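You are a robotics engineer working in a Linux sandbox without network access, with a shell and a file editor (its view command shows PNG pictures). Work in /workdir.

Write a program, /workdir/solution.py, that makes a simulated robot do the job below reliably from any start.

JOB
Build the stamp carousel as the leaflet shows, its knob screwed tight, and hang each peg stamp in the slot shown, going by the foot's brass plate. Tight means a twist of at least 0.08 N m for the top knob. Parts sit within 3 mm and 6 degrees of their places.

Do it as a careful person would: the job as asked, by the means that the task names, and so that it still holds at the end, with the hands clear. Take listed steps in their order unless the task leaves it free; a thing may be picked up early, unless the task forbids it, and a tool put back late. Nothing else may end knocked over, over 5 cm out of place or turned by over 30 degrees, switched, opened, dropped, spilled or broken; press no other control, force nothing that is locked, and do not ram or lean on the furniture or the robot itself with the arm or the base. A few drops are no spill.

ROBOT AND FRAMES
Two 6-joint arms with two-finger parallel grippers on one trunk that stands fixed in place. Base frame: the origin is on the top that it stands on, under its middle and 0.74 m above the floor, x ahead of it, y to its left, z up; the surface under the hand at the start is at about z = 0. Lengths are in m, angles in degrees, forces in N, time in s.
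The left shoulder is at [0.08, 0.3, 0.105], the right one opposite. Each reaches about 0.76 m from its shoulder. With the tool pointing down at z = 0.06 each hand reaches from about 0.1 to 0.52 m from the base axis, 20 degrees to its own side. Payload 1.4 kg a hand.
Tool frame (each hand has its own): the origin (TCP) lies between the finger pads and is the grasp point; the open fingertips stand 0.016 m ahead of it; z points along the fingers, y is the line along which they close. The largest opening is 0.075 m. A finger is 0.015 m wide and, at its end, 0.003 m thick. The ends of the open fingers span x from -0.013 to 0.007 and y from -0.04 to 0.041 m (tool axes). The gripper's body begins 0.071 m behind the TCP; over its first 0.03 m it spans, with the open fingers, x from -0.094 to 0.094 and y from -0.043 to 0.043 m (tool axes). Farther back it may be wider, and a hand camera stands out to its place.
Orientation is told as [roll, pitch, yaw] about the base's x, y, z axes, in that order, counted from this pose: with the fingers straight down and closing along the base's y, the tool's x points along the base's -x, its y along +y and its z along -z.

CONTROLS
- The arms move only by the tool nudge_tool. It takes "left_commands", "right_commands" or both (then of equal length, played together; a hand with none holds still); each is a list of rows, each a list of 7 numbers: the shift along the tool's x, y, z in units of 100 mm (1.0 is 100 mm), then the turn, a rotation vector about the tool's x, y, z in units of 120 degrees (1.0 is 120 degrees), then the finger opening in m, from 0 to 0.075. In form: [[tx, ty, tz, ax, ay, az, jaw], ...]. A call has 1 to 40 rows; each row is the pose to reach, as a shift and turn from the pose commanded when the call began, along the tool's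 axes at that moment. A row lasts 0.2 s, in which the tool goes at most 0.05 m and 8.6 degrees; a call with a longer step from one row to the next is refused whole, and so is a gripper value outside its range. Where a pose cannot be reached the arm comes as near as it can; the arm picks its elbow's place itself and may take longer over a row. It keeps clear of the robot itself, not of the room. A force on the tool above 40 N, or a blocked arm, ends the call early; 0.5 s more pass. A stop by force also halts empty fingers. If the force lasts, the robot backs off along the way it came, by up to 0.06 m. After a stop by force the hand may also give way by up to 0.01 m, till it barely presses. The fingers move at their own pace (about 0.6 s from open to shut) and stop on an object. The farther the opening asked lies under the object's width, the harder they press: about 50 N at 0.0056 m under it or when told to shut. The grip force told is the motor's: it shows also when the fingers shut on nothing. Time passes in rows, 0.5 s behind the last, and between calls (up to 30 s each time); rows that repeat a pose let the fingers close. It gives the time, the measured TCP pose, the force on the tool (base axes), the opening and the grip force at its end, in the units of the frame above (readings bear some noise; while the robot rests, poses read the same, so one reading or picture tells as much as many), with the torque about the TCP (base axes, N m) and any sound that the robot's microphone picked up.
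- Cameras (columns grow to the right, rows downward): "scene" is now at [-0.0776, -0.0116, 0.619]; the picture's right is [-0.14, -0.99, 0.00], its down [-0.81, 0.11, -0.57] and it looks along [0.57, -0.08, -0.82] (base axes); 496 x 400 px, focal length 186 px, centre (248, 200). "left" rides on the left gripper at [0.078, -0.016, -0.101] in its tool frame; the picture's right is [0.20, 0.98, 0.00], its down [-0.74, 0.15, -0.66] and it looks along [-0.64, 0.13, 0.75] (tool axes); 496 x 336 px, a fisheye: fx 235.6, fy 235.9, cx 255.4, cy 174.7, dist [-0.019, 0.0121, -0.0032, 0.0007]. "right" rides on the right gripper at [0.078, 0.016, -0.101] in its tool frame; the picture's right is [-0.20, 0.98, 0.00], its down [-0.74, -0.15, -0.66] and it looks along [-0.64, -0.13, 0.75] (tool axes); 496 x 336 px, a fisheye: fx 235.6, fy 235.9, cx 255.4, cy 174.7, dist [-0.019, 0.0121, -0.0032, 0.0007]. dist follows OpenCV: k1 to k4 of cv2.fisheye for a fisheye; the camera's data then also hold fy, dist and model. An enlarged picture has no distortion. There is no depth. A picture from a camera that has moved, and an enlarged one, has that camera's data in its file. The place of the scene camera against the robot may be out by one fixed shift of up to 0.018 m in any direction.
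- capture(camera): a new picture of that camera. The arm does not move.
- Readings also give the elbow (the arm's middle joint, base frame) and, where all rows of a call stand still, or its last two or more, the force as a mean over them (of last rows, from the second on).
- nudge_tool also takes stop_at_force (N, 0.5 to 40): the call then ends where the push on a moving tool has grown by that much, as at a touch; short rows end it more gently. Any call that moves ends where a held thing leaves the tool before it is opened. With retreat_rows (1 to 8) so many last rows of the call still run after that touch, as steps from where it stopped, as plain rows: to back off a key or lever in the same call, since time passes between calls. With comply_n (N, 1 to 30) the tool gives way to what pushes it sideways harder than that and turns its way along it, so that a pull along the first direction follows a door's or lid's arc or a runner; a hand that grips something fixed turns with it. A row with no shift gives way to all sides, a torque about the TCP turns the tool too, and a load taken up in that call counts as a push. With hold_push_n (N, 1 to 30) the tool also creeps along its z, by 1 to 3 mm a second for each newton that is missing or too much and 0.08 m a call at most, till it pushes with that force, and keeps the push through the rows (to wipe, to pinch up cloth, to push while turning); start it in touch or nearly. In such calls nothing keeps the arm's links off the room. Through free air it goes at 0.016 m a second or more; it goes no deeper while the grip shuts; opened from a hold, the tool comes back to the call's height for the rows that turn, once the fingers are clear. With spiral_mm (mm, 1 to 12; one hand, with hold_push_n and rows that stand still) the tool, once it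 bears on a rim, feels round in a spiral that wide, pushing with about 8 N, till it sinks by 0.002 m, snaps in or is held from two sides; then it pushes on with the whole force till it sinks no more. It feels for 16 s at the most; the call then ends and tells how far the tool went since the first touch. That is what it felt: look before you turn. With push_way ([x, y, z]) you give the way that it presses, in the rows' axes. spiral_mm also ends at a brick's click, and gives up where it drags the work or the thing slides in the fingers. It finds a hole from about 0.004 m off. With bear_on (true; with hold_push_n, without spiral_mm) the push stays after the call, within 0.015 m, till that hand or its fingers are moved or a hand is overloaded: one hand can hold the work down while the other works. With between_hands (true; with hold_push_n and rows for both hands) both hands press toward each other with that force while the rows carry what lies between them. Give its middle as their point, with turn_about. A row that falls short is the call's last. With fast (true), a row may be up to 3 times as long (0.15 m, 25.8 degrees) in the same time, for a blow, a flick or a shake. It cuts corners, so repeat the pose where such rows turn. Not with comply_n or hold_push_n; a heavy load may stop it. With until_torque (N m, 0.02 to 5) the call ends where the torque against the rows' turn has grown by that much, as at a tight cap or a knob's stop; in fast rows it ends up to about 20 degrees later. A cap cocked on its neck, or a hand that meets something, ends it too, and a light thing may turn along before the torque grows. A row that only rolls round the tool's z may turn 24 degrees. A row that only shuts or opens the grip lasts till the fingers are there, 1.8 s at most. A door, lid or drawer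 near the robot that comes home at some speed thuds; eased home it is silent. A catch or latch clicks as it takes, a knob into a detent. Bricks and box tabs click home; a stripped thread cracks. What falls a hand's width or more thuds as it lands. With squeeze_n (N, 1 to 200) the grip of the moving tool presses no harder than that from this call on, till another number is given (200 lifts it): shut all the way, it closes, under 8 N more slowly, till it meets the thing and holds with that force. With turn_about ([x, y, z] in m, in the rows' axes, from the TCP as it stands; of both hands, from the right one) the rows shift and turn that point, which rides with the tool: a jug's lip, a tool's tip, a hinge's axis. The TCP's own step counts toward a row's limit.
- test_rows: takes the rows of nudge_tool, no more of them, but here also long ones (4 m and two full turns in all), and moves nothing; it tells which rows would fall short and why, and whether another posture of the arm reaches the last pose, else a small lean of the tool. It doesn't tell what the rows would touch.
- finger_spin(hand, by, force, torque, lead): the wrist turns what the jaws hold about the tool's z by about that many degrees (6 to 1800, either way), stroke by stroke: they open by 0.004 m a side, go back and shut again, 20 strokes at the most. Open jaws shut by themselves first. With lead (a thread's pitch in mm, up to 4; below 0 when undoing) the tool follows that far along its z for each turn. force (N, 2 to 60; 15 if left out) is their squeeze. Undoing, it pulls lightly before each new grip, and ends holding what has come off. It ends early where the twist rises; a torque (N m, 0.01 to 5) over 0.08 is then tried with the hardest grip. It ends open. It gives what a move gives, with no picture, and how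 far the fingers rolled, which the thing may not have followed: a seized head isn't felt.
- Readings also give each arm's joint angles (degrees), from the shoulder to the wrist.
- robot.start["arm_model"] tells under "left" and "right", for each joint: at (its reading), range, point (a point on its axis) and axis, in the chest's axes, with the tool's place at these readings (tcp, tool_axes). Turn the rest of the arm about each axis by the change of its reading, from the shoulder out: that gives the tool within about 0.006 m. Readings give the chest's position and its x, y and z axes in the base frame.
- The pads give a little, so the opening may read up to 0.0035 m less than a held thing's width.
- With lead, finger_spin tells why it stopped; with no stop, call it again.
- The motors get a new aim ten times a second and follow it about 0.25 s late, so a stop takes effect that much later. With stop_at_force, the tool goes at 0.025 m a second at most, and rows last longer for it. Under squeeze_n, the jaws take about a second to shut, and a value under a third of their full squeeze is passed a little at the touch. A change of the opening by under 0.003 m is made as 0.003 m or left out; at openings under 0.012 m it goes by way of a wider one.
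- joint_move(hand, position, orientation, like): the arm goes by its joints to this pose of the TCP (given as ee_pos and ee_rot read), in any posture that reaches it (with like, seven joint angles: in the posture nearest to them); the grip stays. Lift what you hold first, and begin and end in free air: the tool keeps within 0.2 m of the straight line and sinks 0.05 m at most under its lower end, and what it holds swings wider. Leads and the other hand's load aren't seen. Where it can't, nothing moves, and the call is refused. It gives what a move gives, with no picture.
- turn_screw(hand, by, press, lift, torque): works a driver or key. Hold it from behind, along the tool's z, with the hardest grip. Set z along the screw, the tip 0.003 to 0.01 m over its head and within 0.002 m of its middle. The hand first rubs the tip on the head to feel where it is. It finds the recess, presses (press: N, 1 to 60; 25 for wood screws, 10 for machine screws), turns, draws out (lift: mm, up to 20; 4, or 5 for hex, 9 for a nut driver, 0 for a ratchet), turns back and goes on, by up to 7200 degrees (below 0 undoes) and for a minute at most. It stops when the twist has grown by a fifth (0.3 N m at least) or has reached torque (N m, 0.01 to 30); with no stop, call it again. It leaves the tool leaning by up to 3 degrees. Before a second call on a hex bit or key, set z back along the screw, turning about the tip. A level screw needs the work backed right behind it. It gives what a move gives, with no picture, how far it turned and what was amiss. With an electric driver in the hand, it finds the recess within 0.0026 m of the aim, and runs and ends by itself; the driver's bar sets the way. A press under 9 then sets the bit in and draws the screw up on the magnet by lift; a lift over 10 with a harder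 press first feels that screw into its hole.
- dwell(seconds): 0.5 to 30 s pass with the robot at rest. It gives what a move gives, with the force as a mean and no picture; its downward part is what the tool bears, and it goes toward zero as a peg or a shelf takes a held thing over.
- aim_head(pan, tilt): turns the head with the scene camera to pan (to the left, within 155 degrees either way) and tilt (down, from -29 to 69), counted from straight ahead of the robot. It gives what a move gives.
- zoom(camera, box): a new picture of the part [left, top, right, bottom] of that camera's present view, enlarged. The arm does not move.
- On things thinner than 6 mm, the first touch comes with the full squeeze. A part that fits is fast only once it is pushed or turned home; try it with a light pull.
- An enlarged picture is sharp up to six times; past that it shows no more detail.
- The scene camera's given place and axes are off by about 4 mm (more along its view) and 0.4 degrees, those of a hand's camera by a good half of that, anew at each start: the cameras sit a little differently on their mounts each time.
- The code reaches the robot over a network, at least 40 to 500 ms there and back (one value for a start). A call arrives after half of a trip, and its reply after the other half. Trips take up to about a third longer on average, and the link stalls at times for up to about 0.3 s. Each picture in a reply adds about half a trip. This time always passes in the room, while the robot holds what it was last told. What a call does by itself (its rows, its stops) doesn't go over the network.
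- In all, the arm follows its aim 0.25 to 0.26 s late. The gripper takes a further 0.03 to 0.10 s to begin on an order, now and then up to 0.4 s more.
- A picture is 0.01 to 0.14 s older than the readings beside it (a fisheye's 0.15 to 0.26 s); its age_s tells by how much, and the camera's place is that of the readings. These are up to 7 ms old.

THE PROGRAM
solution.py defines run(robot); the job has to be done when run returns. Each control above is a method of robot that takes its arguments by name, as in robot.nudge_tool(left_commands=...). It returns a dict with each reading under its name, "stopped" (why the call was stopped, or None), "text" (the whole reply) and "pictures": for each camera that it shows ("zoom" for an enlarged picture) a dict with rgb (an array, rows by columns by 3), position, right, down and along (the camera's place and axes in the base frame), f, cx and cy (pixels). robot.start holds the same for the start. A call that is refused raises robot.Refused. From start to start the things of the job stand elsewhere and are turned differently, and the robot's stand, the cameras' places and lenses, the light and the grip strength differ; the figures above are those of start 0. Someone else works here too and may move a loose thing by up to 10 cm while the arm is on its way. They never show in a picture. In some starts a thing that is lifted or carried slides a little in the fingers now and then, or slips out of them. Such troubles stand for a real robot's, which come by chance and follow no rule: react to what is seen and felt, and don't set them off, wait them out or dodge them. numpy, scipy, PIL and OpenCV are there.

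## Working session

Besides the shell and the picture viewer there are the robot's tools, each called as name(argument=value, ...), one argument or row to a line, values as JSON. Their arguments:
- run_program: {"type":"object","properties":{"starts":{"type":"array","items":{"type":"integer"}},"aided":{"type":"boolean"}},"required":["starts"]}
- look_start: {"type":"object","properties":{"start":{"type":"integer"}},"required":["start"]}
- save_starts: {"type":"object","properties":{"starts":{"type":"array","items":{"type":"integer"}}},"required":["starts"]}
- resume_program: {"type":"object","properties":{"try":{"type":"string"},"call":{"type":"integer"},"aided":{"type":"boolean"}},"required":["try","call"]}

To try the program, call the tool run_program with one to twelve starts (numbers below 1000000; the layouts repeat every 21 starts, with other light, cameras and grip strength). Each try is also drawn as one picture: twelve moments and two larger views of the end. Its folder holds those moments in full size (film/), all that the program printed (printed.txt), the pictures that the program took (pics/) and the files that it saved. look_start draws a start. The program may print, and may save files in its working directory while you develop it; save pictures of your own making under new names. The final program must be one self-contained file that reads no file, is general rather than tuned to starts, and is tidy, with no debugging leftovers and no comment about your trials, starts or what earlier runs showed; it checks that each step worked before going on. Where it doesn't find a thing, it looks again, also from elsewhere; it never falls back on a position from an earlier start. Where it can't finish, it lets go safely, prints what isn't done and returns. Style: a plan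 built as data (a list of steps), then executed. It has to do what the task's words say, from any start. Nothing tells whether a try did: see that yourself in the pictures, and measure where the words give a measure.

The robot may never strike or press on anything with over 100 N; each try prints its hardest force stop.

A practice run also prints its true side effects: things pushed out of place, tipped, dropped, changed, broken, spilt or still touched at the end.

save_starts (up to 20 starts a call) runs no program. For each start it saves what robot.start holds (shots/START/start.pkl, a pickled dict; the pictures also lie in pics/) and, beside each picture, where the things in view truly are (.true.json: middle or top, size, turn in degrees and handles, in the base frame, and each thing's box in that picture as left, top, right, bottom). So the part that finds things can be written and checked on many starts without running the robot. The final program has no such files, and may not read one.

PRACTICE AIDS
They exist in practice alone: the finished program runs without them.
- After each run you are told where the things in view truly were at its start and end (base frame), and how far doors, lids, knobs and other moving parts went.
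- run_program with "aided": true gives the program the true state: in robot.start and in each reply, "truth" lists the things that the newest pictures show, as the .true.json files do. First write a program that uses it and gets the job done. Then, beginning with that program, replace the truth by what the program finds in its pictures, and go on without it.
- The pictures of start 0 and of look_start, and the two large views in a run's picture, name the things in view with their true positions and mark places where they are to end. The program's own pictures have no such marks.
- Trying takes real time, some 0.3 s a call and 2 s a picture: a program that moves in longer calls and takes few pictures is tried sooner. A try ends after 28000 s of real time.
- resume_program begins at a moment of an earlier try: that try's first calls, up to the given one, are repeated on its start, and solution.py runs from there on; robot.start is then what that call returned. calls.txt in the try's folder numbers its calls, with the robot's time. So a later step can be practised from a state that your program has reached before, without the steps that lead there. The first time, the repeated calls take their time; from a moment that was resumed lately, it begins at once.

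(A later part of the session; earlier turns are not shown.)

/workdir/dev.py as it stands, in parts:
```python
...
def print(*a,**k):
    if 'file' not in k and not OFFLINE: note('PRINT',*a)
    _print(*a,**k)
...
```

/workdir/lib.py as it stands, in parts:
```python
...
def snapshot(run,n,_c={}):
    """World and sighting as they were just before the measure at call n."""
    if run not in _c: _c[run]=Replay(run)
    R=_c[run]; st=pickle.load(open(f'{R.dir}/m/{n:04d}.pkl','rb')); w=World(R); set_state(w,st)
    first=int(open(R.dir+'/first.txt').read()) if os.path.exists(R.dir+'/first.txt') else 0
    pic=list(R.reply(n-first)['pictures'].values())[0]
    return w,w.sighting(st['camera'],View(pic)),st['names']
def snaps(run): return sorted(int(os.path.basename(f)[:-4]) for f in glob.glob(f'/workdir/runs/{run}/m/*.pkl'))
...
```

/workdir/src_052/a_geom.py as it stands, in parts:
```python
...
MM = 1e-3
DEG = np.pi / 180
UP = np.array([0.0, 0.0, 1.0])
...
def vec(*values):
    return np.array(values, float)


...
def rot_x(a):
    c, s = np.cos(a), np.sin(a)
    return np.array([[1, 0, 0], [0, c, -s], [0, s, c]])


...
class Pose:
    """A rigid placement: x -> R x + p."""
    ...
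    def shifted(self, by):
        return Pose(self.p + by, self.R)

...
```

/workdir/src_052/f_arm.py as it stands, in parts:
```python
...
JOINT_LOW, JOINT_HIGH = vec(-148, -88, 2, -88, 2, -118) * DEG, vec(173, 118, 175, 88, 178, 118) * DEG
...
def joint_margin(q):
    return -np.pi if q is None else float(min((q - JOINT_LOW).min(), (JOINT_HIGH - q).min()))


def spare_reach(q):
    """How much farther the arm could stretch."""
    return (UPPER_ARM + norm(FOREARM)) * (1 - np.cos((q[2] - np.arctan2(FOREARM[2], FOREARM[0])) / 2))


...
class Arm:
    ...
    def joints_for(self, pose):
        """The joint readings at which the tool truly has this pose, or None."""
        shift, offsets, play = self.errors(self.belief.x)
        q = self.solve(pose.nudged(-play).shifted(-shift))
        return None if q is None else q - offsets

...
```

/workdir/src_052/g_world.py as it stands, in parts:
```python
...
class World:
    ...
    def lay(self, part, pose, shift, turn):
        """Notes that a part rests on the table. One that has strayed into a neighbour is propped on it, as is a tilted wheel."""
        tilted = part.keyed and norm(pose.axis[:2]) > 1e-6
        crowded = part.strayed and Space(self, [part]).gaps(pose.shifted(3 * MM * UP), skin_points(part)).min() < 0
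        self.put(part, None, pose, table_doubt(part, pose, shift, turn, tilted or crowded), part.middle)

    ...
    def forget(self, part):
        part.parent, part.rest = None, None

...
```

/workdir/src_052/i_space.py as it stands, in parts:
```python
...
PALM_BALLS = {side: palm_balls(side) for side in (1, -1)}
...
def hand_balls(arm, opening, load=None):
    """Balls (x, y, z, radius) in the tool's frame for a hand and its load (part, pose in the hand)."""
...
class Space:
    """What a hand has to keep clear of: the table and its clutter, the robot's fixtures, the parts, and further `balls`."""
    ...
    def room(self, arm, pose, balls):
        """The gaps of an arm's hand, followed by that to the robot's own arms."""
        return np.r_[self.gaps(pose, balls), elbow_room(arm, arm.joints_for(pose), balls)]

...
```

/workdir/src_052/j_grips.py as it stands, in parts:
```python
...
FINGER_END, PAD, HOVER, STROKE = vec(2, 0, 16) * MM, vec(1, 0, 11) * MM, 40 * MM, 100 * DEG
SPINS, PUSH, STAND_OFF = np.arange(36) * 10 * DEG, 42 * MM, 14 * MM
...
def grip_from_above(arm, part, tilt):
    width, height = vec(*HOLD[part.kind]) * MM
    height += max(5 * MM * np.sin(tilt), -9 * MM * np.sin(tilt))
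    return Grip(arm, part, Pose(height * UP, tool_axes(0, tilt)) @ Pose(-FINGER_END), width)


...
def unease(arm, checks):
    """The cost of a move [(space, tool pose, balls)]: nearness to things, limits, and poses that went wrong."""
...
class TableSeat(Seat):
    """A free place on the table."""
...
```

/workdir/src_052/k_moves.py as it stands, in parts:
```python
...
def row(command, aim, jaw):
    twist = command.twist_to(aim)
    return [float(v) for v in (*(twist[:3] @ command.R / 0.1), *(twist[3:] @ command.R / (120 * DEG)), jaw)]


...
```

```bash
cd /workdir && cat src/n_plan.py
```

```text
# ---------------------------------------------------------------- the plan

# The ways of fitting a part: its kind of seat, the skill that fits it, and the skill that finishes and confirms it.
THREADING = SpindleSeat, Worker.thread, Worker.confirm_threaded
HANGING = SlotSeat, Worker.hang, Worker.confirm_hung
SCREWING = StudSeat, Worker.start_knob, Worker.tighten


class Job:
    """Any one of these parts is to go to a seat."""

    def __init__(self, name, choices, way, *place):
        self.name, self.choices, self.place = name, choices, place
        self.seat_kind, self.fit, self.finish = way
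        self.part, self.looks, self.misses, self.done = None, 0, 0, False

    def seat(self, world, part):
        return self.seat_kind(world, part, *self.place)


def make_plan():
    """The leaflet's steps in their order. The jobs within one step may go in any order."""
    collars, sleeves = ('collar1', 'collar2'), ('sleeve1', 'sleeve2')
    return [
        [Job('the lower collar', collars, THREADING, 12 * MM)],
        [Job('the lower sleeve', sleeves, THREADING, 20 * MM)],
        [Job('the large wheel', ['lwheel'], THREADING, 56 * MM)],
        [Job(f'the large {colour} stamp', [colour], HANGING, 'lwheel', slot) for slot, colour in enumerate(LARGE)],
        [Job('the upper sleeve', sleeves, THREADING, 74 * MM)],
        [Job('the small wheel', ['swheel'], THREADING, 110 * MM)],
        [Job(f'the small {colour} stamp', [colour], HANGING, 'swheel', slot) for slot, colour in enumerate(SMALL)],
        [Job('the upper collar', collars, THREADING, 128 * MM)],
        [Job('the knob', ['knob'], SCREWING, 136 * MM)],
    ]


class Builder(Worker):
    """Carries out the plan."""
    ATTEMPTS = 12

    def part_for(self, job):
        """The job's part: the one on its seat or in a hand, else the one on the table that is nearest to the foot."""
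        if job.part and job.part.mounted and job.part.known:
            return job.part
        parts = [part for part in map(self.world.parts.get, job.choices) if part.known and not part.mounted]
        if not parts or not self.world.foot.known:
            raise Trouble('a part is not found')
        return min(parts, key=lambda part: (not part.held, self.from_foot(part)))

    def from_foot(self, part):
        return norm(self.world.pose(part).p - self.world.pose(self.world.foot).p)

    def in_order(self, jobs):
        """The jobs that are not done, one by one: next is that whose part is nearest to the foot, of those whose seat is free."""
        def rank(job):
            try:
                part = self.part_for(job)
            except Trouble:
                return 2, 0
            return bool(job.seat(self.world, part).blockers()), self.from_foot(part)

        waiting = [job for job in jobs if not job.done]
        while waiting:
            yield waiting.pop(waiting.index(min(waiting, key=rank)))

    def spare_seats(self, part):
        """Places on the table for a part, each with its arm. It stays the way up that it is; a lying one is laid across."""
        world, pose = self.world, self.world.pose(part)
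        slope = -pose.axis @ part.parent.pose.axis if part.held else pose.axis[2]
        rest = Pose() if slope > 0.7 else on_its_side(part) if slope > -0.75 else on_its_head(part)
        for arm in [part.parent] if part.held else sorted(self.arms, key=lambda arm: norm(arm.shoulder - pose.p)):
            for place in spare_places(world, part, arm):
                for across in vec(80, -80)[:1 + (abs(rest.axis[2]) < 0.5)] * DEG:
                    yield arm, TableSeat(Space(world, [part]), Pose(place, rot_z(azimuth(place - arm.shoulder) + across)) @ rest)

    def move_to_spare(self, part):
        """Moves a part, or puts a held one down, to a roomy place. Tells whether there was a way to."""
        if part.loose:
            self.examine(part)
        for arm, seat in list(self.spare_seats(part)):
            if not part.held:
                pick = choose_pick(self.world, part, seat, [arm])
                if not pick:
                    continue
                self.take(part, pick)
            choice = choose_turn(seat, [self.grip_on(part)])
            if choice:
                self.put_down(part, seat, *choice)
                return True
        return False

    def set_aside(self, part):
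        """Gets a part out of the way. Where the fingers find no room round it, the carousel or a neighbour makes way."""
        if not self.move_to_spare(part):
            covered = self.world.parts['lwheel'].mounted and not part.perched and self.from_foot(part) < 0.125
            if part.held:
                self.let_down(part)
            elif part.loose and not (covered and self.push_carousel(part)):
                for neighbour in Space(self.world, [part]).neighbours([self.world.pose(part)], skin_points(part), 0.03):
                    if self.move_to_spare(neighbour):
                        break
            raise Trouble(f'{part.name} was hard to set aside')

    def clear_away(self, but=None):
        """Sets aside what is in a hand or has fallen onto a disc."""
        for part in sorted(self.world.parts.values(), key=lambda part: not part.held):
            if part is not but and (part.held or part.perched):
                self.set_aside(part)

    def make_room(self, plan):
        """Goes through the plan in thought, and sets aside the parts that the growing carousel would shut in."""
        world, shut_in = self.world, []
        self.clear_away()
        with world.supposing():
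            for job in (job for step in plan for job in self.in_order(step)):
                part = self.part_for(job)
                seat = job.seat(world, part)
                if world.parts['lwheel'].mounted and self.from_foot(part) < 0.18:
                    pick = choose_pick(world, part, seat, self.arms)
                    if not pick or pick.crowding > 8:
                        shut_in.append(part)
                world.put(part, seat.parent, seat.home, np.zeros(6))
        for part in shut_in:
            self.set_aside(part)

    def pick_for(self, job, part):
        """The easiest way to take a part for its seat. Either end of a toppled collar or sleeve may become the upper one."""
        world, seat, pose = self.world, job.seat(self.world, part), self.world.pose(part)
        if upright(pose):
            return choose_pick(world, part, seat, self.arms)
        picks = {}
        for way_up in [pose, pose @ on_its_head(part)][:1 + part.reversible]:
            world.lay(part, way_up, 2, 3)
            picks[way_up] = choose_pick(world, part, OtherHand(world, part, seat), self.arms)
        way_up = min(picks, key=lambda way_up: picks[way_up].cost if picks[way_up] else np.inf)
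        world.lay(part, way_up, 2, 3)
        return picks[way_up]

    def fetch(self, job, part):
        """Frees the job's seat and takes its part."""
        world = self.world
        while job.seat(world, part).blockers():
            self.set_aside(job.seat(world, part).blockers()[0])
        if part.name == 'lwheel':
            self.square_hole(part)
        self.examine(part)
        pick = self.pick_for(job, part)
        if not pick:
            self.set_aside(part)
            raise Trouble(f'{part.name} was hard to reach')
        self.take(part, pick)

    def grip_for(self, part, seat):
        """The grip and turn in which a held part goes to its seat, or None. One held across changes hands first, as a rule."""
        grip = self.grip_on(part)
        choice = choose_turn(seat, [grip]) if grip.from_above or part.kind == 'collar' and grip.tilt < 80 * DEG else None
        if not choice and not grip.from_above and self.pass_over(part, seat):
            choice = choose_turn(seat, [self.grip_on(part)])
        return choice

    def mount(self, job, part):
        """Brings the job's part to its seat. Returns the arm that did it."""
        if part.held and job.misses >= 2:
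            self.set_aside(part)
            part.last_place = self.world.pose(part).p
        if not part.held:
            job.misses = 0
            self.fetch(job, part)
        seat = job.seat(self.world, part)
        choice = not seat.blockers() and self.grip_for(part, seat)
        if not choice:
            self.set_aside(part)
            raise Trouble(f'{part.name} needs another grip')
        job.part, job.looks, job.misses = part, 0, job.misses + 1
        self.world.bound_for = {part: seat}
        job.fit(self, part, seat, *choice)
        return choice[0].arm

    def revisit(self, job, part):
        """Brings a hand over a part that is on its seat. Returns that arm."""
        seat = job.seat(self.world, part)
        grip, turn = self.grip_at(part, seat)
        self.hover(grip.arm, grip.tool(seat.over, turn), grip.ajar)
        return grip.arm

    def note_landing(self, part, seat):
        """Counts a fallen part as mounted if it has landed on its seat, or in its slot."""
        place = self.world.pose(seat.parent).inverse() @ self.world.pose(part)
        nearest = min(seat.landings(part), key=lambda landing: norm(landing.p - place.p))
        if upright(place) and norm(nearest.p - place.p) < 4 * MM and nearest.p[2] < seat.home.p[2] + 1 * MM:
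            self.world.put(part, seat.parent, nearest, (1.5, 1.5, 1, 1.5, 1.5, 3 * part.keyed), part.middle)

    def attempt(self, job):
        """Fits the job's part and makes sure of it. A part that went home by feel, and that two looks do not refute, counts."""
        world, part = self.world, self.part_for(job)
        self.clear_away(but=part)
        if part.perched and part is job.part:
            self.note_landing(part, job.seat(world, part))
        arm = self.revisit(job, part) if part.mounted else self.mount(job, part)
        seat = job.seat(world, part)
        seen, job.looks = job.finish(self, part, seat, arm), job.looks + 1
        if seen is False:
            if not part.keyed:
                self.seek_fallen(part)
            raise Trouble(f'{part.name} is not seen on its seat')
        if seen is None and job.looks < 2:
            raise Trouble(f'{part.name} needs a second look')
        job.done = True

    def seek_fallen(self, part):
        """Looks on the table for a part that was not seen on its seat. If it is not there, the seat has to be looked at again."""
        place = part.parent, self.world.local(part), HUNG, part.pivot
        self.world.lose(part)
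        try:
            self.recover()
        finally:
            if not part.known:
                self.world.put(part, *place)

    def recover(self):
        """Brings the hands into free air and apart, and looks for missing parts."""
        for arm in self.arms:
            self.back_out(arm)
        if self.world.unknown():
            self.survey()
        elif not any(map(self.parked, self.arms)):
            self.park_both()

    def persist(self, name, action, *arguments):
        """Tries an action till it works or the attempts are used up, shunning the poses at which it went wrong."""
        self.steady = set()
        for arm in self.arms:
            arm.target, arm.mishaps = None, []
        for attempt in range(self.ATTEMPTS):
            try:
                if attempt:
                    self.recover()
                return action(*arguments)
            except Trouble as trouble:
                print(f'{name}: {trouble}')
                for arm in self.arms:
                    arm.target, arm.mishaps = None, arm.mishaps + [arm.target] * bool(arm.target)

    def inspect(self, jobs):
        """Looks at the carousel from the head, and reopens the jobs whose stamps seem to have left their seats."""
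        world = self.world
        self.park_both()
        seen = world.measure(world.zoom('scene', world.pose(world.foot)(SPINDLE_TOP / 2 * UP), 0.22))
        for job in jobs:
            if job.done and job.seat_kind is SlotSeat:
                job.done = seen.get(job.part.name) is not False and self.off_seat(job.part, job.seat(world, job.part)) < 2.5 * MM

    def complete(self, jobs):
        """Works through the jobs, inspects them and mends what is amiss. Tells whether all are done."""
        for job in self.in_order(jobs):
            self.persist(job.name, self.attempt, job)
        if len(jobs) > 1:
            self.persist('the inspection', self.inspect, jobs)
            for job in self.in_order(jobs):
                self.persist(job.name, self.attempt, job)
        return all(job.done for job in jobs)

    def wind_up(self):
        self.recover()
        try:
            self.clear_away()
        finally:
            self.park_both()

    def build(self, plan):
        jobs = [job for step in plan for job in step]
        self.persist('finding the parts', self.get_ready)
        self.persist('making room', self.make_room, plan)
        for step in plan + [jobs]:
            if not self.complete(step):
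                break
        self.persist('clearing the hands', self.wind_up)
        for part in filter(None, map(self.load, self.arms)):
            self.persist('letting go', self.let_down, part)
        undone = [job.name for job in jobs if not job.done]
        print('Not done: ' + ', '.join(undone) if undone else 'The carousel is built.')


def run(robot):
    Builder(World(robot)).build(make_plan())
```

```bash
cd /workdir && cat > t117.py <<'EOF'
from lib import *
run='051_start142'; ns=snaps(run)
w,s,_=snapshot(run,[n for n in ns if n>245][0])
print([ (p.name,p.mounted) for p in w.parts.values()])
part=w.parts['yellow']
for p in w.parts.values():
    if p.loose and p.name!='foot' and p.kind=='lstamp' and p is not part: w.forget(p)
def why(arm,checks):
    for _,pose,_ in checks:
        q=arm.joints_for(pose); palm=PALM_BALLS[arm.side]
        if joint_margin(q)<2.5*DEG: return 'joint' if q is None else 'j%d'%np.minimum(q-JOINT_LOW,JOINT_HIGH-q).argmin()
        if spare_reach(q)<12*MM: return 'reach'
        if (pose(palm[:,:3])[:,2]-palm[:,3]).min()<10*MM: return 'palm'
    g=np.min([sp.room(arm,pose,b)[1:] for sp,pose,b in checks],0); k=g.argmin()
    return '%s%+.0f'%({0:'base',1:'mast',2:'colL',3:'colR',len(g)-1:'elb'}.get(k,'o'),g[k]*1e3)
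for xy in [(135,293)]:
    w.lay(part,Pose(vec(*xy,0)*MM),1,1); space=Space(w,[part]); pose=w.pose(part)
    for arm in w.arms.values():
        for tilt in (-70,-60,-50,-42,-34,-24,-14,0,14,30,42,50,60,70,80):
            grip=grip_from_above(arm,part,tilt*DEG); row=[]
            for spin in SPINS:
                tool=grip.tool(pose,spin)
                for nm,ups in (('',(0,0.012,0.025,grip.hover)),):
                    ch=[(space,tool.shifted(up*UP),hand_balls(arm,grip.wide)) for up in ups]
                    r=why(arm,ch)
                    if r[0]!='j' and r not in('reach','palm'): row.append('%d:%s/%s(%.0f)'%(spin/DEG+.5,r,why(arm,ch[:1]),unease(arm,ch)))
            print(arm.name,tilt,' '.join(row))
EOF
python3 t117.py
```

```text
[('foot', False), ('lwheel', True), ('swheel', False), ('red', True), ('orange', True), ('yellow', False), ('green', True), ('teal', True), ('blue', True), ('purple', False), ('pink', False), ('brown', False), ('black', False), ('grey', False), ('white', False), ('collar1', False), ('collar2', True), ('sleeve1', True), ('sleeve2', False), ('knob', False)]
left -70 
left -60 
left -50 
left -42 50:base-19/base-19(inf) 60:elb-13/base-4(inf) 70:elb-18/elb-8(inf) 80:elb-24/elb-18(inf) 90:elb-32/elb-28(inf) 240:elb-25/elb-25(inf) 250:elb-19/elb-18(inf) 260:elb-10/elb-10(inf) 270:elb-9/elb-9(inf) 280:elb-10/elb-10(inf)
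left -34 0:elb-13/elb-13(inf) 10:base-17/base-17(inf) 20:base-20/base-20(inf) 30:base-34/base-34(inf) 40:base-25/base-25(inf) 50:base-16/base-16(inf) 60:elb-14/elb-6(inf) 70:elb-19/elb-15(inf) 80:elb-27/elb-25(inf) 90:elb-36/elb-35(inf) 250:elb-22/elb-22(inf) 260:elb-16/elb-16(inf) 270:elb-8/elb-8(inf) 280:elb-8/elb-8(inf) 290:elb-11/elb-11(inf) 300:elb-14/elb-14(inf) 310:elb-17/elb-17(inf) 320:elb-18/elb-18(inf) 330:elb-19/elb-19(inf) 340:elb-18/elb-18(inf) 350:elb-16/elb-16(inf)
left -24 0:elb-20/elb-20(inf) 10:base-16/base-16(inf) 20:base-12/base-12(inf) 30:base-14/base-14(inf) 40:base-17/base-17(inf) 50:base-12/base-12(inf) 60:elb-17/elb-14(inf) 70:elb-24/elb-24(inf) 80:elb-33/elb-33(inf) 90:elb-39/elb-39(inf) 250:elb-24/elb-24(inf) 260:elb-22/elb-22(inf) 270:elb-17/elb-17(inf) 280:elb-10/elb-10(inf) 290:elb-9/elb-9(inf) 300:elb-15/elb-15(inf) 310:elb-21/elb-21(inf) 320:elb-25/elb-25(inf) 330:elb-27/elb-27(inf) 340:elb-27/elb-27(inf) 350:elb-25/elb-25(inf)
left -14 0:elb-27/elb-27(inf) 10:elb-19/elb-19(inf) 20:elb-9/elb-9(inf) 30:elb-5/base-4(inf) 40:elb-10/base-6(inf) 50:elb-15/elb-14(inf) 60:elb-23/elb-23(inf) 70:elb-32/elb-32(inf) 80:elb-38/elb-38(inf) 90:elb-39/elb-39(inf) 250:elb-27/elb-27(inf) 260:elb-25/elb-25(inf) 270:elb-23/elb-23(inf) 280:elb-19/elb-19(inf) 290:elb-13/elb-13(inf) 300:elb-13/elb-13(inf) 310:elb-22/elb-22(inf) 320:elb-30/elb-30(inf) 330:elb-36/elb-36(inf) 340:elb-38/elb-38(inf) 350:elb-34/elb-34(inf)
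left 0 0:elb-32/elb-32(inf) 10:elb-18/elb-18(inf) 20:elb-5/elb-5(inf) 30:elb-10/elb-10(inf) 40:elb-19/elb-19(inf) 50:elb-28/elb-28(inf) 60:elb-36/elb-36(inf) 70:elb-40/elb-40(inf) 80:elb-39/elb-39(inf) 90:elb-39/elb-39(inf) 250:elb-31/elb-31(inf) 260:elb-29/elb-29(inf) 270:elb-28/elb-28(inf) 280:elb-30/elb-30(inf) 290:elb-27/elb-27(inf) 300:elb-22/elb-22(inf) 310:elb-16/elb-16(inf) 320:elb-30/elb-30(inf) 330:elb-44/elb-44(inf) 340:elb-54/elb-54(inf) 350:elb-45/elb-45(inf)
left 14 0:elb-25/elb-25(inf) 10:elb-17/elb-17(inf) 20:elb-20/elb-20(inf) 30:elb-24/elb-24(inf) 40:elb-30/elb-30(inf) 50:elb-38/elb-38(inf) 60:elb-42/elb-42(inf) 270:elb-34/elb-34(inf) 280:elb-35/elb-35(inf) 290:elb-39/elb-39(inf) 300:elb-37/elb-37(inf) 310:elb-30/elb-30(inf) 320:elb-24/elb-24(inf) 330:elb-35/elb-34(inf) 340:elb-55/elb-51(inf) 350:elb-45/elb-43(inf)
left 30 0:elb-31/elb-31(inf) 10:elb-30/elb-30(inf) 330:elb-38/elb-38(inf) 340:elb-37/elb-37(inf) 350:elb-35/elb-35(inf)
left 42 
left 50 
left 60 
left 70 
left 80 
right -70 
right -60 
right -50 
right -42 
right -34 
right -24 
right -14 
right 0 
right 14 
right 30 
right 42 60:elb-49/elb-49(inf) 70:elb-45/elb-45(inf) 80:elb-40/elb-40(inf) 90:elb-38/elb-38(inf) 100:elb-36/elb-36(inf) 110:elb-34/elb-34(inf)
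right 50 40:elb-50/elb-45(inf) 50:elb-52/elb-50(inf) 60:elb-48/elb-48(inf) 70:elb-42/elb-42(inf) 80:elb-38/elb-38(inf) 90:elb-35/elb-35(inf) 100:elb-33/elb-33(inf) 110:elb-29/elb-29(inf) 120:elb-26/elb-25(inf)
right 60 
right 70 
right 80 
```

```bash
cd /workdir && cat src/k_moves.py && sed -n 1,200p src/m_work.py
```

```text
# ---------------------------------------------------------------- moving

SETTLED = np.repeat([1.5 * MM, 0.6 * DEG], 3)


def row(command, aim, jaw):
    twist = command.twist_to(aim)
    return [float(v) for v in (*(twist[:3] @ command.R / 0.1), *(twist[3:] @ command.R / (120 * DEG)), jaw)]


class Mover:
    """Moves the arms by their true poses."""

    def __init__(self, world):
        self.world, self.arms = world, list(world.arms.values())

    def load(self, arm):
        return next((part for part in self.world.parts.values() if part.held and part.parent is arm), None)

    def other(self, arm):
        return self.arms[arm is self.arms[0]]

    def bulk(self, arm, opening=0):
        """Balls for a hand as it is now, with its load, or opened farther."""
        part = self.load(arm)
        return hand_balls(arm, max(arm.opening, opening), part and (part, self.world.local(part)))

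    def play(self, arm, aims, **options):
        """Plays aims, poses as the robot should come to read them, as rows. Returns why it was stopped, if it was."""
        before, commands = arm.reading, [aim.nudged(-arm.droop) for aim in aims]
        rows = [row(arm.command, command, arm.jaw) for command in commands]
        reply = self.world.call('nudge_tool', **{arm.name + '_commands': rows}, **options)
        stopped = reply['stopped'] or ('the arm fell short of a pose' if 'out of reach' in reply['text'] else None)
        arm.command = arm.reading.nudged(-arm.droop) if stopped else commands[-1]
        gone = before.twist_to(arm.reading)
        self.world.belief.fade(arm.name + ' play', 0.95 * np.exp(-norm(gone[:3]) / 0.1 - norm(gone[3:]) / (30 * DEG)), PLAY)
        part = self.load(arm)
        if part and stopped:
            self.world.call('dwell', seconds=1.0)
        if part and arm.opening < arm.held_width - 5 * MM:
            self.world.lose(part)
            arm.way_back = [arm.pose.shifted(HOVER * UP)]
            raise Trouble(f'{part.name} has slipped out of the fingers')
        return stopped

    def aims_along(self, arm, legs, pace):
        """Aims that take the tool along legs (lists of true poses), pausing after each. `pace` is a row's length."""
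        aims, q, lag, turn_pace = [arm.aim], arm.joints, arm.lag, 7.5 * DEG * min(1, pace / 0.012)
        for leg in legs:
            joints = [arm.joints_for(pose) for pose in leg]
            if min(joint_margin(angles) for angles in joints) < -0.5 * DEG:
                raise Trouble('a pose is out of reach')
            if abs(joints[-1][0] - q[0]) > 0.04 * DEG:
                lag = -np.sign(joints[-1][0] - q[0]) * BACKLASH
            poses = aims[-1:] + [arm.chain(angles + vec(arm.lag - lag, 0, 0, 0, 0, 0))[0] for angles in joints]
            steps = [a.twist_to(b) for a, b in zip(poses, poses[1:])]
            total = np.r_[0, np.cumsum([max(norm(step[:3]) / pace, norm(step[3:]) / turn_pace, 1e-6) for step in steps])]
            for at in np.linspace(0, total[-1], int(np.ceil(total[-1])) + 1)[1:]:
                k = min(np.searchsorted(total, at), len(steps)) - 1
                aims.append(poses[k].nudged(steps[k] * (at - total[k]) / (total[k + 1] - total[k])))
            aims.append(aims[-1])
            q = joints[-1]
        return aims[1:] + aims[-1:]

    def follow(self, arm, legs, pace=0.03, free=False):
        """Takes the tool along legs and learns how far it rests from its command; in `free` air a large miss counts in full."""
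        aims = self.aims_along(arm, legs, pace)
        for first in range(0, len(aims), 40):
            stopped = self.play(arm, aims[first:first + 40])
            if stopped:
                raise Trouble(stopped)
        miss = arm.aim.twist_to(arm.reading)
        if norm(miss[:3]) > 12 * MM and arm.force > 12:
            arm.way_back = arm.way_back or [arm.pose.shifted(HOVER * UP)]
            raise Trouble('the hand has met something')
        arm.droop += 0.45 * miss.clip(-SETTLED, SETTLED) + free * (miss - miss.clip(-1.5 * SETTLED, 1.5 * SETTLED))

    def glide(self, arm, *goals, pace=0.012):
        """Straight moves from goal to goal. Returns how far the tool stays behind the last."""
        stops = [arm.pose, *goals]
        way = unit(stops[-1].p - stops[-2].p)
        self.follow(arm, [line(a, b) for a, b in zip(stops, stops[1:])], pace)
        return way @ (goals[-1].p - arm.pose.p)

    def settle(self, arm, goal, within, axes=np.eye(3)):
        """Corrects the tool till it is within these distances of the goal along these axes."""
        for _ in range(3):
            miss = arm.pose.twist_to(goal)
            if np.all(np.abs(miss[:3] @ axes) < within) and norm(miss[3:]) < 1.2 * DEG:
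                break
            self.glide(arm, goal, pace=0.006)

    def set_jaw(self, arm, opening, **options):
        arm.jaw = opening
        self.play(arm, [arm.aim] * 3, **options)

    def way_to(self, arm, goal, opening=0):
        """The legs of a way to a pose that is clear of all things, or None. It may need a sidestep or a detour."""
        balls, loaded, other = self.bulk(arm, opening), bool(self.load(arm)), self.other(arm)
        space = Space(self.world, balls=placed(self.bulk(other), other.pose))
        for step in chain([[]], sidesteps(space, arm, arm.pose, balls)):
            for detour in [], [self.parking(arm)]:
                stops = [step[-1] if step else arm.pose, *detour, goal]
                stages = [route(space, arm, start, end, balls, loaded) for start, end in zip(stops, stops[1:])]
                if None not in stages:
                    return sum(stages, [step] if step else [])
        return None

    def travel(self, arm, goal, opening=0):
        arm.target, legs = goal, self.way_to(arm, goal, opening)
        if legs is None:
            raise Trouble('there is no clear way')
        arm.jaw, arm.way_back = opening or arm.jaw, []
        if legs:
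            self.follow(arm, legs, free=True)

    def back_out(self, arm):
        """Leaves a tight place by the way that was noted for it, first letting go of what is not to be carried."""
        if arm.jaw == 0 and not self.load(arm):
            self.set_jaw(arm, min(arm.opening + 0.01, OPEN))
        way, arm.way_back = arm.way_back, []
        joints = [raised(arm, pose.shifted(-1 * MM * UP), pose.p[2]) for pose in way]
        way = [arm.pose_at(q) for q in joints if q is not None]
        if way:
            self.glide(arm, *way, pace=0.008)

    def parking(self, arm):
        """Where a hand waits: out at its side, but with a load well over the table."""
        place = vec(0.28, 0.23, 0.15) if self.load(arm) else vec(0.22, 0.36, 0.25)
        return Pose(place * [1, arm.side, 1], tool_axes(10 * DEG * arm.side, 35 * DEG))

    def parked(self, arm):
        return norm(arm.pose.p - self.parking(arm).p) < 0.02

    def park(self, arm):
        """Takes a hand to where it waits. The other one goes first if it is in the way."""
        if not self.parked(arm):
            if self.way_to(arm, self.parking(arm)) is None:
                self.travel(self.other(arm), self.parking(self.other(arm)))
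            self.travel(arm, self.parking(arm))

    def park_both(self):
        for arm in sorted(self.arms, key=lambda arm: (len(arm.mishaps), abs(arm.pose.p[1]))):
            self.park(arm)
# ---------------------------------------------------------------- handling the parts

SQUEEZE = 25
SLOT_LIFT, THREAD_PITCH, KNOB_PRESSED = 6.5 * MM, 1 * MM, SPINDLE_TOP - 7.5 * MM
# The twist at which a stroke of the knob ends, well over the 0.08 N m that count as tight.
TWIST = 0.15
# Doubt (mm, degrees) of a part's place in the fingers, and of a stamp's in its slot.
HELD, HUNG = (0.9, 0.4, 0.9, 0.8, 1.5, 0.8), (1.2, 1.2, 0.3, 1.5, 1.5, 0)


class Worker(Looker):
    """Takes and fits the parts. Each way of fitting has a second half that tells how the part sits, as `peer` does."""

    # -- taking and putting down

    def reach_round(self, part, grip, spin, opening):
        """Puts the open fingers round a part where it rests or is held out. Tells whether the part is there."""
        world, arm = self.world, grip.arm

        def goal(up):
            return grip.tool(world.pose(part), spin).shifted(up * (world.pose(part).axis if part.held else UP))

        height = 0.03 if part.mounted else grip.hover if part.loose else HOVER
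        self.hover(arm, goal(height), opening)
        arm.way_back = [goal(height)]
        self.glide(arm, goal(height - 0.006), goal(0.016))
        seen = self.peer(arm, part, world.pose(part)(part.middle * UP), 0.075)
        if part.loose and not seen:
            world.lose(part)
        if not part.known or seen is False:
            return False
        self.glide(arm, goal(0), pace=0.008)
        self.settle(arm, goal(0), 1.2 * MM)
        if part.kind == 'collar' and part.loose and grip.from_above:
            self.glide(arm, goal(-3 * MM), pace=0.003)
        return True

    def shut_on(self, part, grip):
        self.set_jaw(grip.arm, 0.0, squeeze_n=SQUEEZE)
        if abs(grip.arm.opening - grip.width + 1 * MM) > 3 * MM:
            if part.loose:
                self.world.lose(part)
            raise Trouble(f'{part.name} is not in the fingers')
        grip.arm.held_width = grip.arm.opening

    def grasp(self, part, grip, spin, opening):
        """Closes the fingers on a part, which centres it between them."""
        if not self.reach_round(part, grip, spin, opening):
            raise Trouble(f'{part.name} is not under the hand')
        self.shut_on(part, grip)
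        held = grip.arm.pose.inverse() @ self.world.pose(part) @ Pose(grip.pivot * UP)
        centred = Pose(held.p * [1, 0, 1], turn_onto(held.axis, held.axis * ([0, 1, 0] if grip.by_ends else [1, 0, 1])) @ held.R)
        self.world.put(part, grip.arm, centred @ Pose(-grip.pivot * UP), HELD, grip.pivot)

    def take(self, part, pick):
        """Takes a part off the table."""
        arm = pick.grip.arm
        self.grasp(part, pick.grip, pick.spin, pick.grip.wide)
        lifts = [0.003 * UP, pick.way_out + 0.003 * UP] * int(pick.way_out.any()) + [pick.way_out + HOVER * UP]
        arm.way_back = [arm.pose.shifted(lifts[-1])]
        self.glide(arm, *[arm.pose.shifted(lift) for lift in lifts])

    def grip_on(self, part):
        """The grip in which a part is held."""
        return Grip(part.parent, part, self.world.local(part).inverse(), part.parent.opening + 1 * MM)

    def grip_at(self, part, seat):
        """The easiest grip and turn for a part that is on its seat."""
        choice = choose_turn(seat, [grip_from_above(arm, part, tilt * DEG) for arm in self.arms for tilt in seat.tilts])
        if not choice:
            raise Trouble(f'{part.name} is out of reach')
        return choice

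    def watch_hold(self, part, point, sure):
        """Measures how the part sits in the fingers, and what lies round the point. Unless `sure`, an unclear sight will do."""
        world, arm = self.world, part.parent
        world.unsettle(part, 0.6, 0.05, 0.6, 0.2, 1, 0.2)
        if part.keyed:
            world.measure(world.capture(arm.name))
        seen = self.peer(arm, part, point)
        if seen or seen is None and not sure:
            return True
        world.unsettle(part, 4, 0.3, 4, 1, 10, 1)
        world.measure(world.capture(arm.name))
        return bool(self.peer(arm, part, point))

    def check_hold(self, part, point, sure=True):
        if not self.watch_hold(part, point, sure):
            raise Trouble(f'{part.name} is not seen in the fingers')

    def goal(self, part, parent, place, turn):
        """The tool's pose that brings the held part to a place on the parent."""
        return self.world.pose(parent) @ place @ Pose(R=rot_z(turn)) @ self.world.local(part).inverse()

    def let_go(self, grip, rise):
        """Opens the fingers and lifts the hand."""
        self.set_jaw(grip.arm, grip.ajar)
        grip.arm.way_back = [grip.arm.pose.shifted(rise * UP)]
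        self.back_out(grip.arm)

    def nudge_foot(self, amount):
        """Notes that a touch may have moved the foot by so many millimetres and degrees."""
        self.world.unsettle(self.world.foot, amount, amount, 0, 0, 0, amount)

    def off_seat(self, part, seat):
        return norm(self.world.local(part)(part.pivot * UP) - seat.home(part.pivot * UP))

    def put_down(self, part, seat, grip, turn):
        """Sets a part on the table."""
        world, arm = self.world, grip.arm

        def goal(up):
            return self.goal(part, None, seat.home.shifted(up * UP), turn)

        self.travel(arm, goal(FLIGHT_FLOOR))
        self.look(arm)
        self.watch_hold(part, world.pose(part)(part.middle * UP), True)
        arm.way_back = [goal(FLIGHT_FLOOR)]
        self.glide(arm, goal(0.01))
        self.glide(arm, goal(-2 * MM), pace=0.004)
        world.lay(part, seat.home @ Pose(R=rot_z(turn)), 2, 3)
        self.let_go(grip, grip.hover)
        self.look(arm)

    def ground_under(self, arm, top):
        """Where a hand that goes straight down from a pose meets the table, or None if something is in the way."""
        balls, space = self.bulk(arm), Space(self.world)
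        bottom = top.shifted(-(top(balls[:, :3])[:, 2] - balls[:, 3]).min() * UP)
        return bottom if min(space.gaps(pose, balls)[1:].min() for pose in line(top, bottom)) > 0 else None

    def let_down(self, part):
        """The last resort for a held part: it is left on the table as it is held, at a roomy place if there is a way to one."""
        grip, arm = self.grip_on(part), part.parent
        for place, aside in product(spare_places(self.world, part, arm), vec(0, 30, -30) * DEG):
            over = Pose(place + 0.12 * UP, tool_axes(azimuth(place - arm.shoulder) + aside, 35 * DEG))
            if self.ground_under(arm, over) and self.way_to(arm, over) is not None:
                self.travel(arm, over)
                break
        ground = self.ground_under(arm, arm.pose)
        if not ground:
            raise Trouble(f'there is no room under {part.name}')
        self.glide(arm, ground, pace=0.006)
        self.world.lose(part)
        self.let_go(grip, HOVER)

    def pass_over(self, part, seat):
        """Passes a part that was picked up toppled to the other hand. Tells whether there was a way to."""
        world, held = self.world, self.grip_on(part)
        choice = OtherHand(world, part, seat).choose(held)
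        if choice:
            pose, grip, spin = choice
            self.park(grip.arm)
            self.travel(held.arm, held.tool(pose, 0))
            self.watch_hold(part, world.pose(part)(part.middle * UP), True)
            world.unsettle(part, 1.5, 1.5, 1.5, 1, 1, 1)
            self.grasp(part, grip, spin, grip.wide)
            world.unsettle(part, 1, 0, 1, 1, 2, 1)
            self.set_jaw(held.arm, held.ajar)
            self.back_out(grip.arm)
            self.park(held.arm)
        return bool(choice)

    def push_carousel(self, part):
        """Slides the carousel, with shut fingers, off a part that lies under its rim. Tells whether there was a way to."""
        world = self.world
        push = choose_push(world, part)
        if push:
            arm, tool, way = push
            beside, over = tool.shifted(-STAND_OFF * way), tool.shifted(HOVER * UP - STAND_OFF * way)
            self.hover(arm, over, 1 * MM)
            arm.way_back = [beside, over]
            self.glide(arm, beside)
            try:
                behind = self.glide(arm, tool.shifted(0.7 * PUSH * way), pace=0.003)
                self.glide(arm, tool.shifted((PUSH + min(behind, 0.015)) * way), pace=0.003)
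            finally:
                world.foot.rest = world.foot.rest.shifted(max(0, way @ (arm.pose.p - tool.p)) * way)
                self.nudge_foot(4)
            self.back_out(arm)
            self.survey()
        return bool(push)

    # -- the spindle

    def bring_to_spindle(self, part, turn):
        """Brings a part just over the spindle's top."""
        self.travel(part.parent, self.goal(part, self.world.foot, Pose((SPINDLE_TOP + 0.016) * UP), turn))
        self.look(part.parent)
        self.check_hold(part, self.world.pose(self.world.foot)((SPINDLE_TOP + 0.004) * UP))
        self.glide(part.parent, self.goal(part, self.world.foot, Pose((SPINDLE_TOP + 0.005) * UP), turn))

    def lower_on_spindle(self, part, turn, start, end, slack, pace):
        """Lines a part up with the spindle at one height and lowers it toward another, till it lags by less than `slack`."""
        world, arm = self.world, part.parent

        def goal(height):
            return self.goal(part, world.foot, Pose(height * UP), turn)

        for _ in range(4):
            arm.way_back = [goal(SPINDLE_TOP + 0.016)]
```

```bash
cd /workdir && cat > t118.py <<'EOF'
from lib import *
run='051_start142'; ns=snaps(run)
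w,s,_=snapshot(run,[n for n in ns if n>245][0])
part=w.parts['yellow']; arm=w.arms['left']
for p in w.parts.values():
    if p.loose and p.name!='foot' and p.kind=='lstamp' and p is not part: w.forget(p)
def margin(space,tool,opening,ups,back=0*UP):
    m=1
    for up in ups:
        pose=tool.shifted(up*(UP+back)); q=arm.joints_for(pose)
        if joint_margin(q)<2.5*DEG: return -1
        m=min(m,space.room(arm,pose,hand_balls(arm,opening))[1:].min())
    return m
print('present planner, best gap (mm)')
for y in (240,255,270,285,300,315,330):
    row=[]
    for x in (115,125,135,145,155,165):
        w.lay(part,Pose(vec(x,y,0)*MM),1,1); space=Space(w,[part]); pose=w.pose(part); best=-1
        for tilt in TableSeat.tilts:
            grip=grip_from_above(arm,part,tilt*DEG)
            best=max([best]+[margin(space,grip.tool(pose,spin),grip.wide,(0,0.012,0.025,grip.hover)) for spin in SPINS])
        row.append('%5.0f'%(best*1e3))
    print(y,' '.join(row))
w.lay(part,Pose(vec(135,293,0)*MM),1,1); space=Space(w,[part]); pose=w.pose(part)
from scipy.optimize import differential_evolution as de
for name,bounds in (('fine',[(-45,30),(-180,180),(0,1e-6),(0,1e-6)]),('offset',[(-45,30),(-180,180),(-4,4),(0,1e-6)]),('lean',[(-45,30),(-180,180),(0,1e-6),(-15,15)]),('lean25',[(-45,30),(-180,180),(0,1e-6),(-25,25)])):
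    def f(v):
        grip=grip_from_above(arm,part,v[0]*DEG); tool=grip.tool(pose,v[1]*DEG)@Pose(PAD)@Pose([v[2]*MM,0,0],rot_x(v[3]*DEG))@Pose(-PAD)
        return -margin(space,tool,grip.wide,(0,0.02,0.04))
    r=de(f,bounds,seed=1,maxiter=40,popsize=25,polish=False,tol=1e-3); print(name,r.x,-r.fun*1e3)
EOF
timeout 570 python3 t118.py
```

```text
present planner, best gap (mm)
240     5    12    19    25    30    30
255    -2     5    10    18    20    26
270    -9    -3     3     7    13    21
285   -16    -9    -3     4    10    18
300   -19   -12    -5     1     9    17
315   -19   -13    -6     0     9    17
330   -16    -9    -2     2    11    18
fine [-12.54  26.3    0.     0.  ] -2.9103802088780646
offset [-6.7  26.73 -3.98  0.  ] -0.979876120719543
lean [-35.73 -72.07   0.     8.03] 0.6823692392157534
lean25 [-16.69   4.19   0.   -25.  ] 12.981877151131041
```

```bash
cd /workdir && head -60 runs/052_start160/calls.txt | cut -c1-110 | awk 'NR%3==0' ; ls runs/052_start160/pics | sort -n | head -50 | tr '\n' ' '; python3 mont.py o.png 4 0.8 runs/052_start160/film/0[0-3]*.png runs/052_start154/film/{08,09,10,11}*.png
```

```text
3 7.9 s nudge_tool
6 8.4 s zoom
9 9.0 s zoom
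12 22.2 s capture
15 29.2 s nudge_tool
18 32.0 s capture
21 40.7 s nudge_tool
24 47.0 s nudge_tool
27 51.6 s capture
30 58.6 s nudge_tool
33 63.3 s zoom
36 63.9 s zoom
39 74.2 s nudge_tool
42 76.8 s zoom
45 81.8 s nudge_tool
48 89.0 s capture
51 90.8 s zoom
54 94.7 s nudge_tool
57 98.1 s nudge_tool
60 104.2 s nudge_tool
000_left.json 000_left.png 000_right.json 000_right.png 000_scene.json 000_scene.png 005_scene.json 005_scene.png 006_zoom.json 006_zoom.png 007_zoom.json 007_zoom.png 008_zoom.json 008_zoom.png 009_zoom.json 009_zoom.png 010_zoom.json 010_zoom.png 011_zoom.json 011_zoom.png 014_left.json 014_left.png 016_left.json 016_left.png 019_left.json 019_left.png 021_left.json 021_left.png 024_left.json 024_left.png 028_right.json 028_right.png 030_right.json 030_right.png 033_right.json 033_right.png 035_right.json 035_right.png 038_right.json 038_right.png 040_zoom.json 040_zoom.png 041_zoom.json 041_zoom.png 042_zoom.json 042_zoom.png 044_zoom.json 044_zoom.png 045_zoom.json 045_zoom.png 
```

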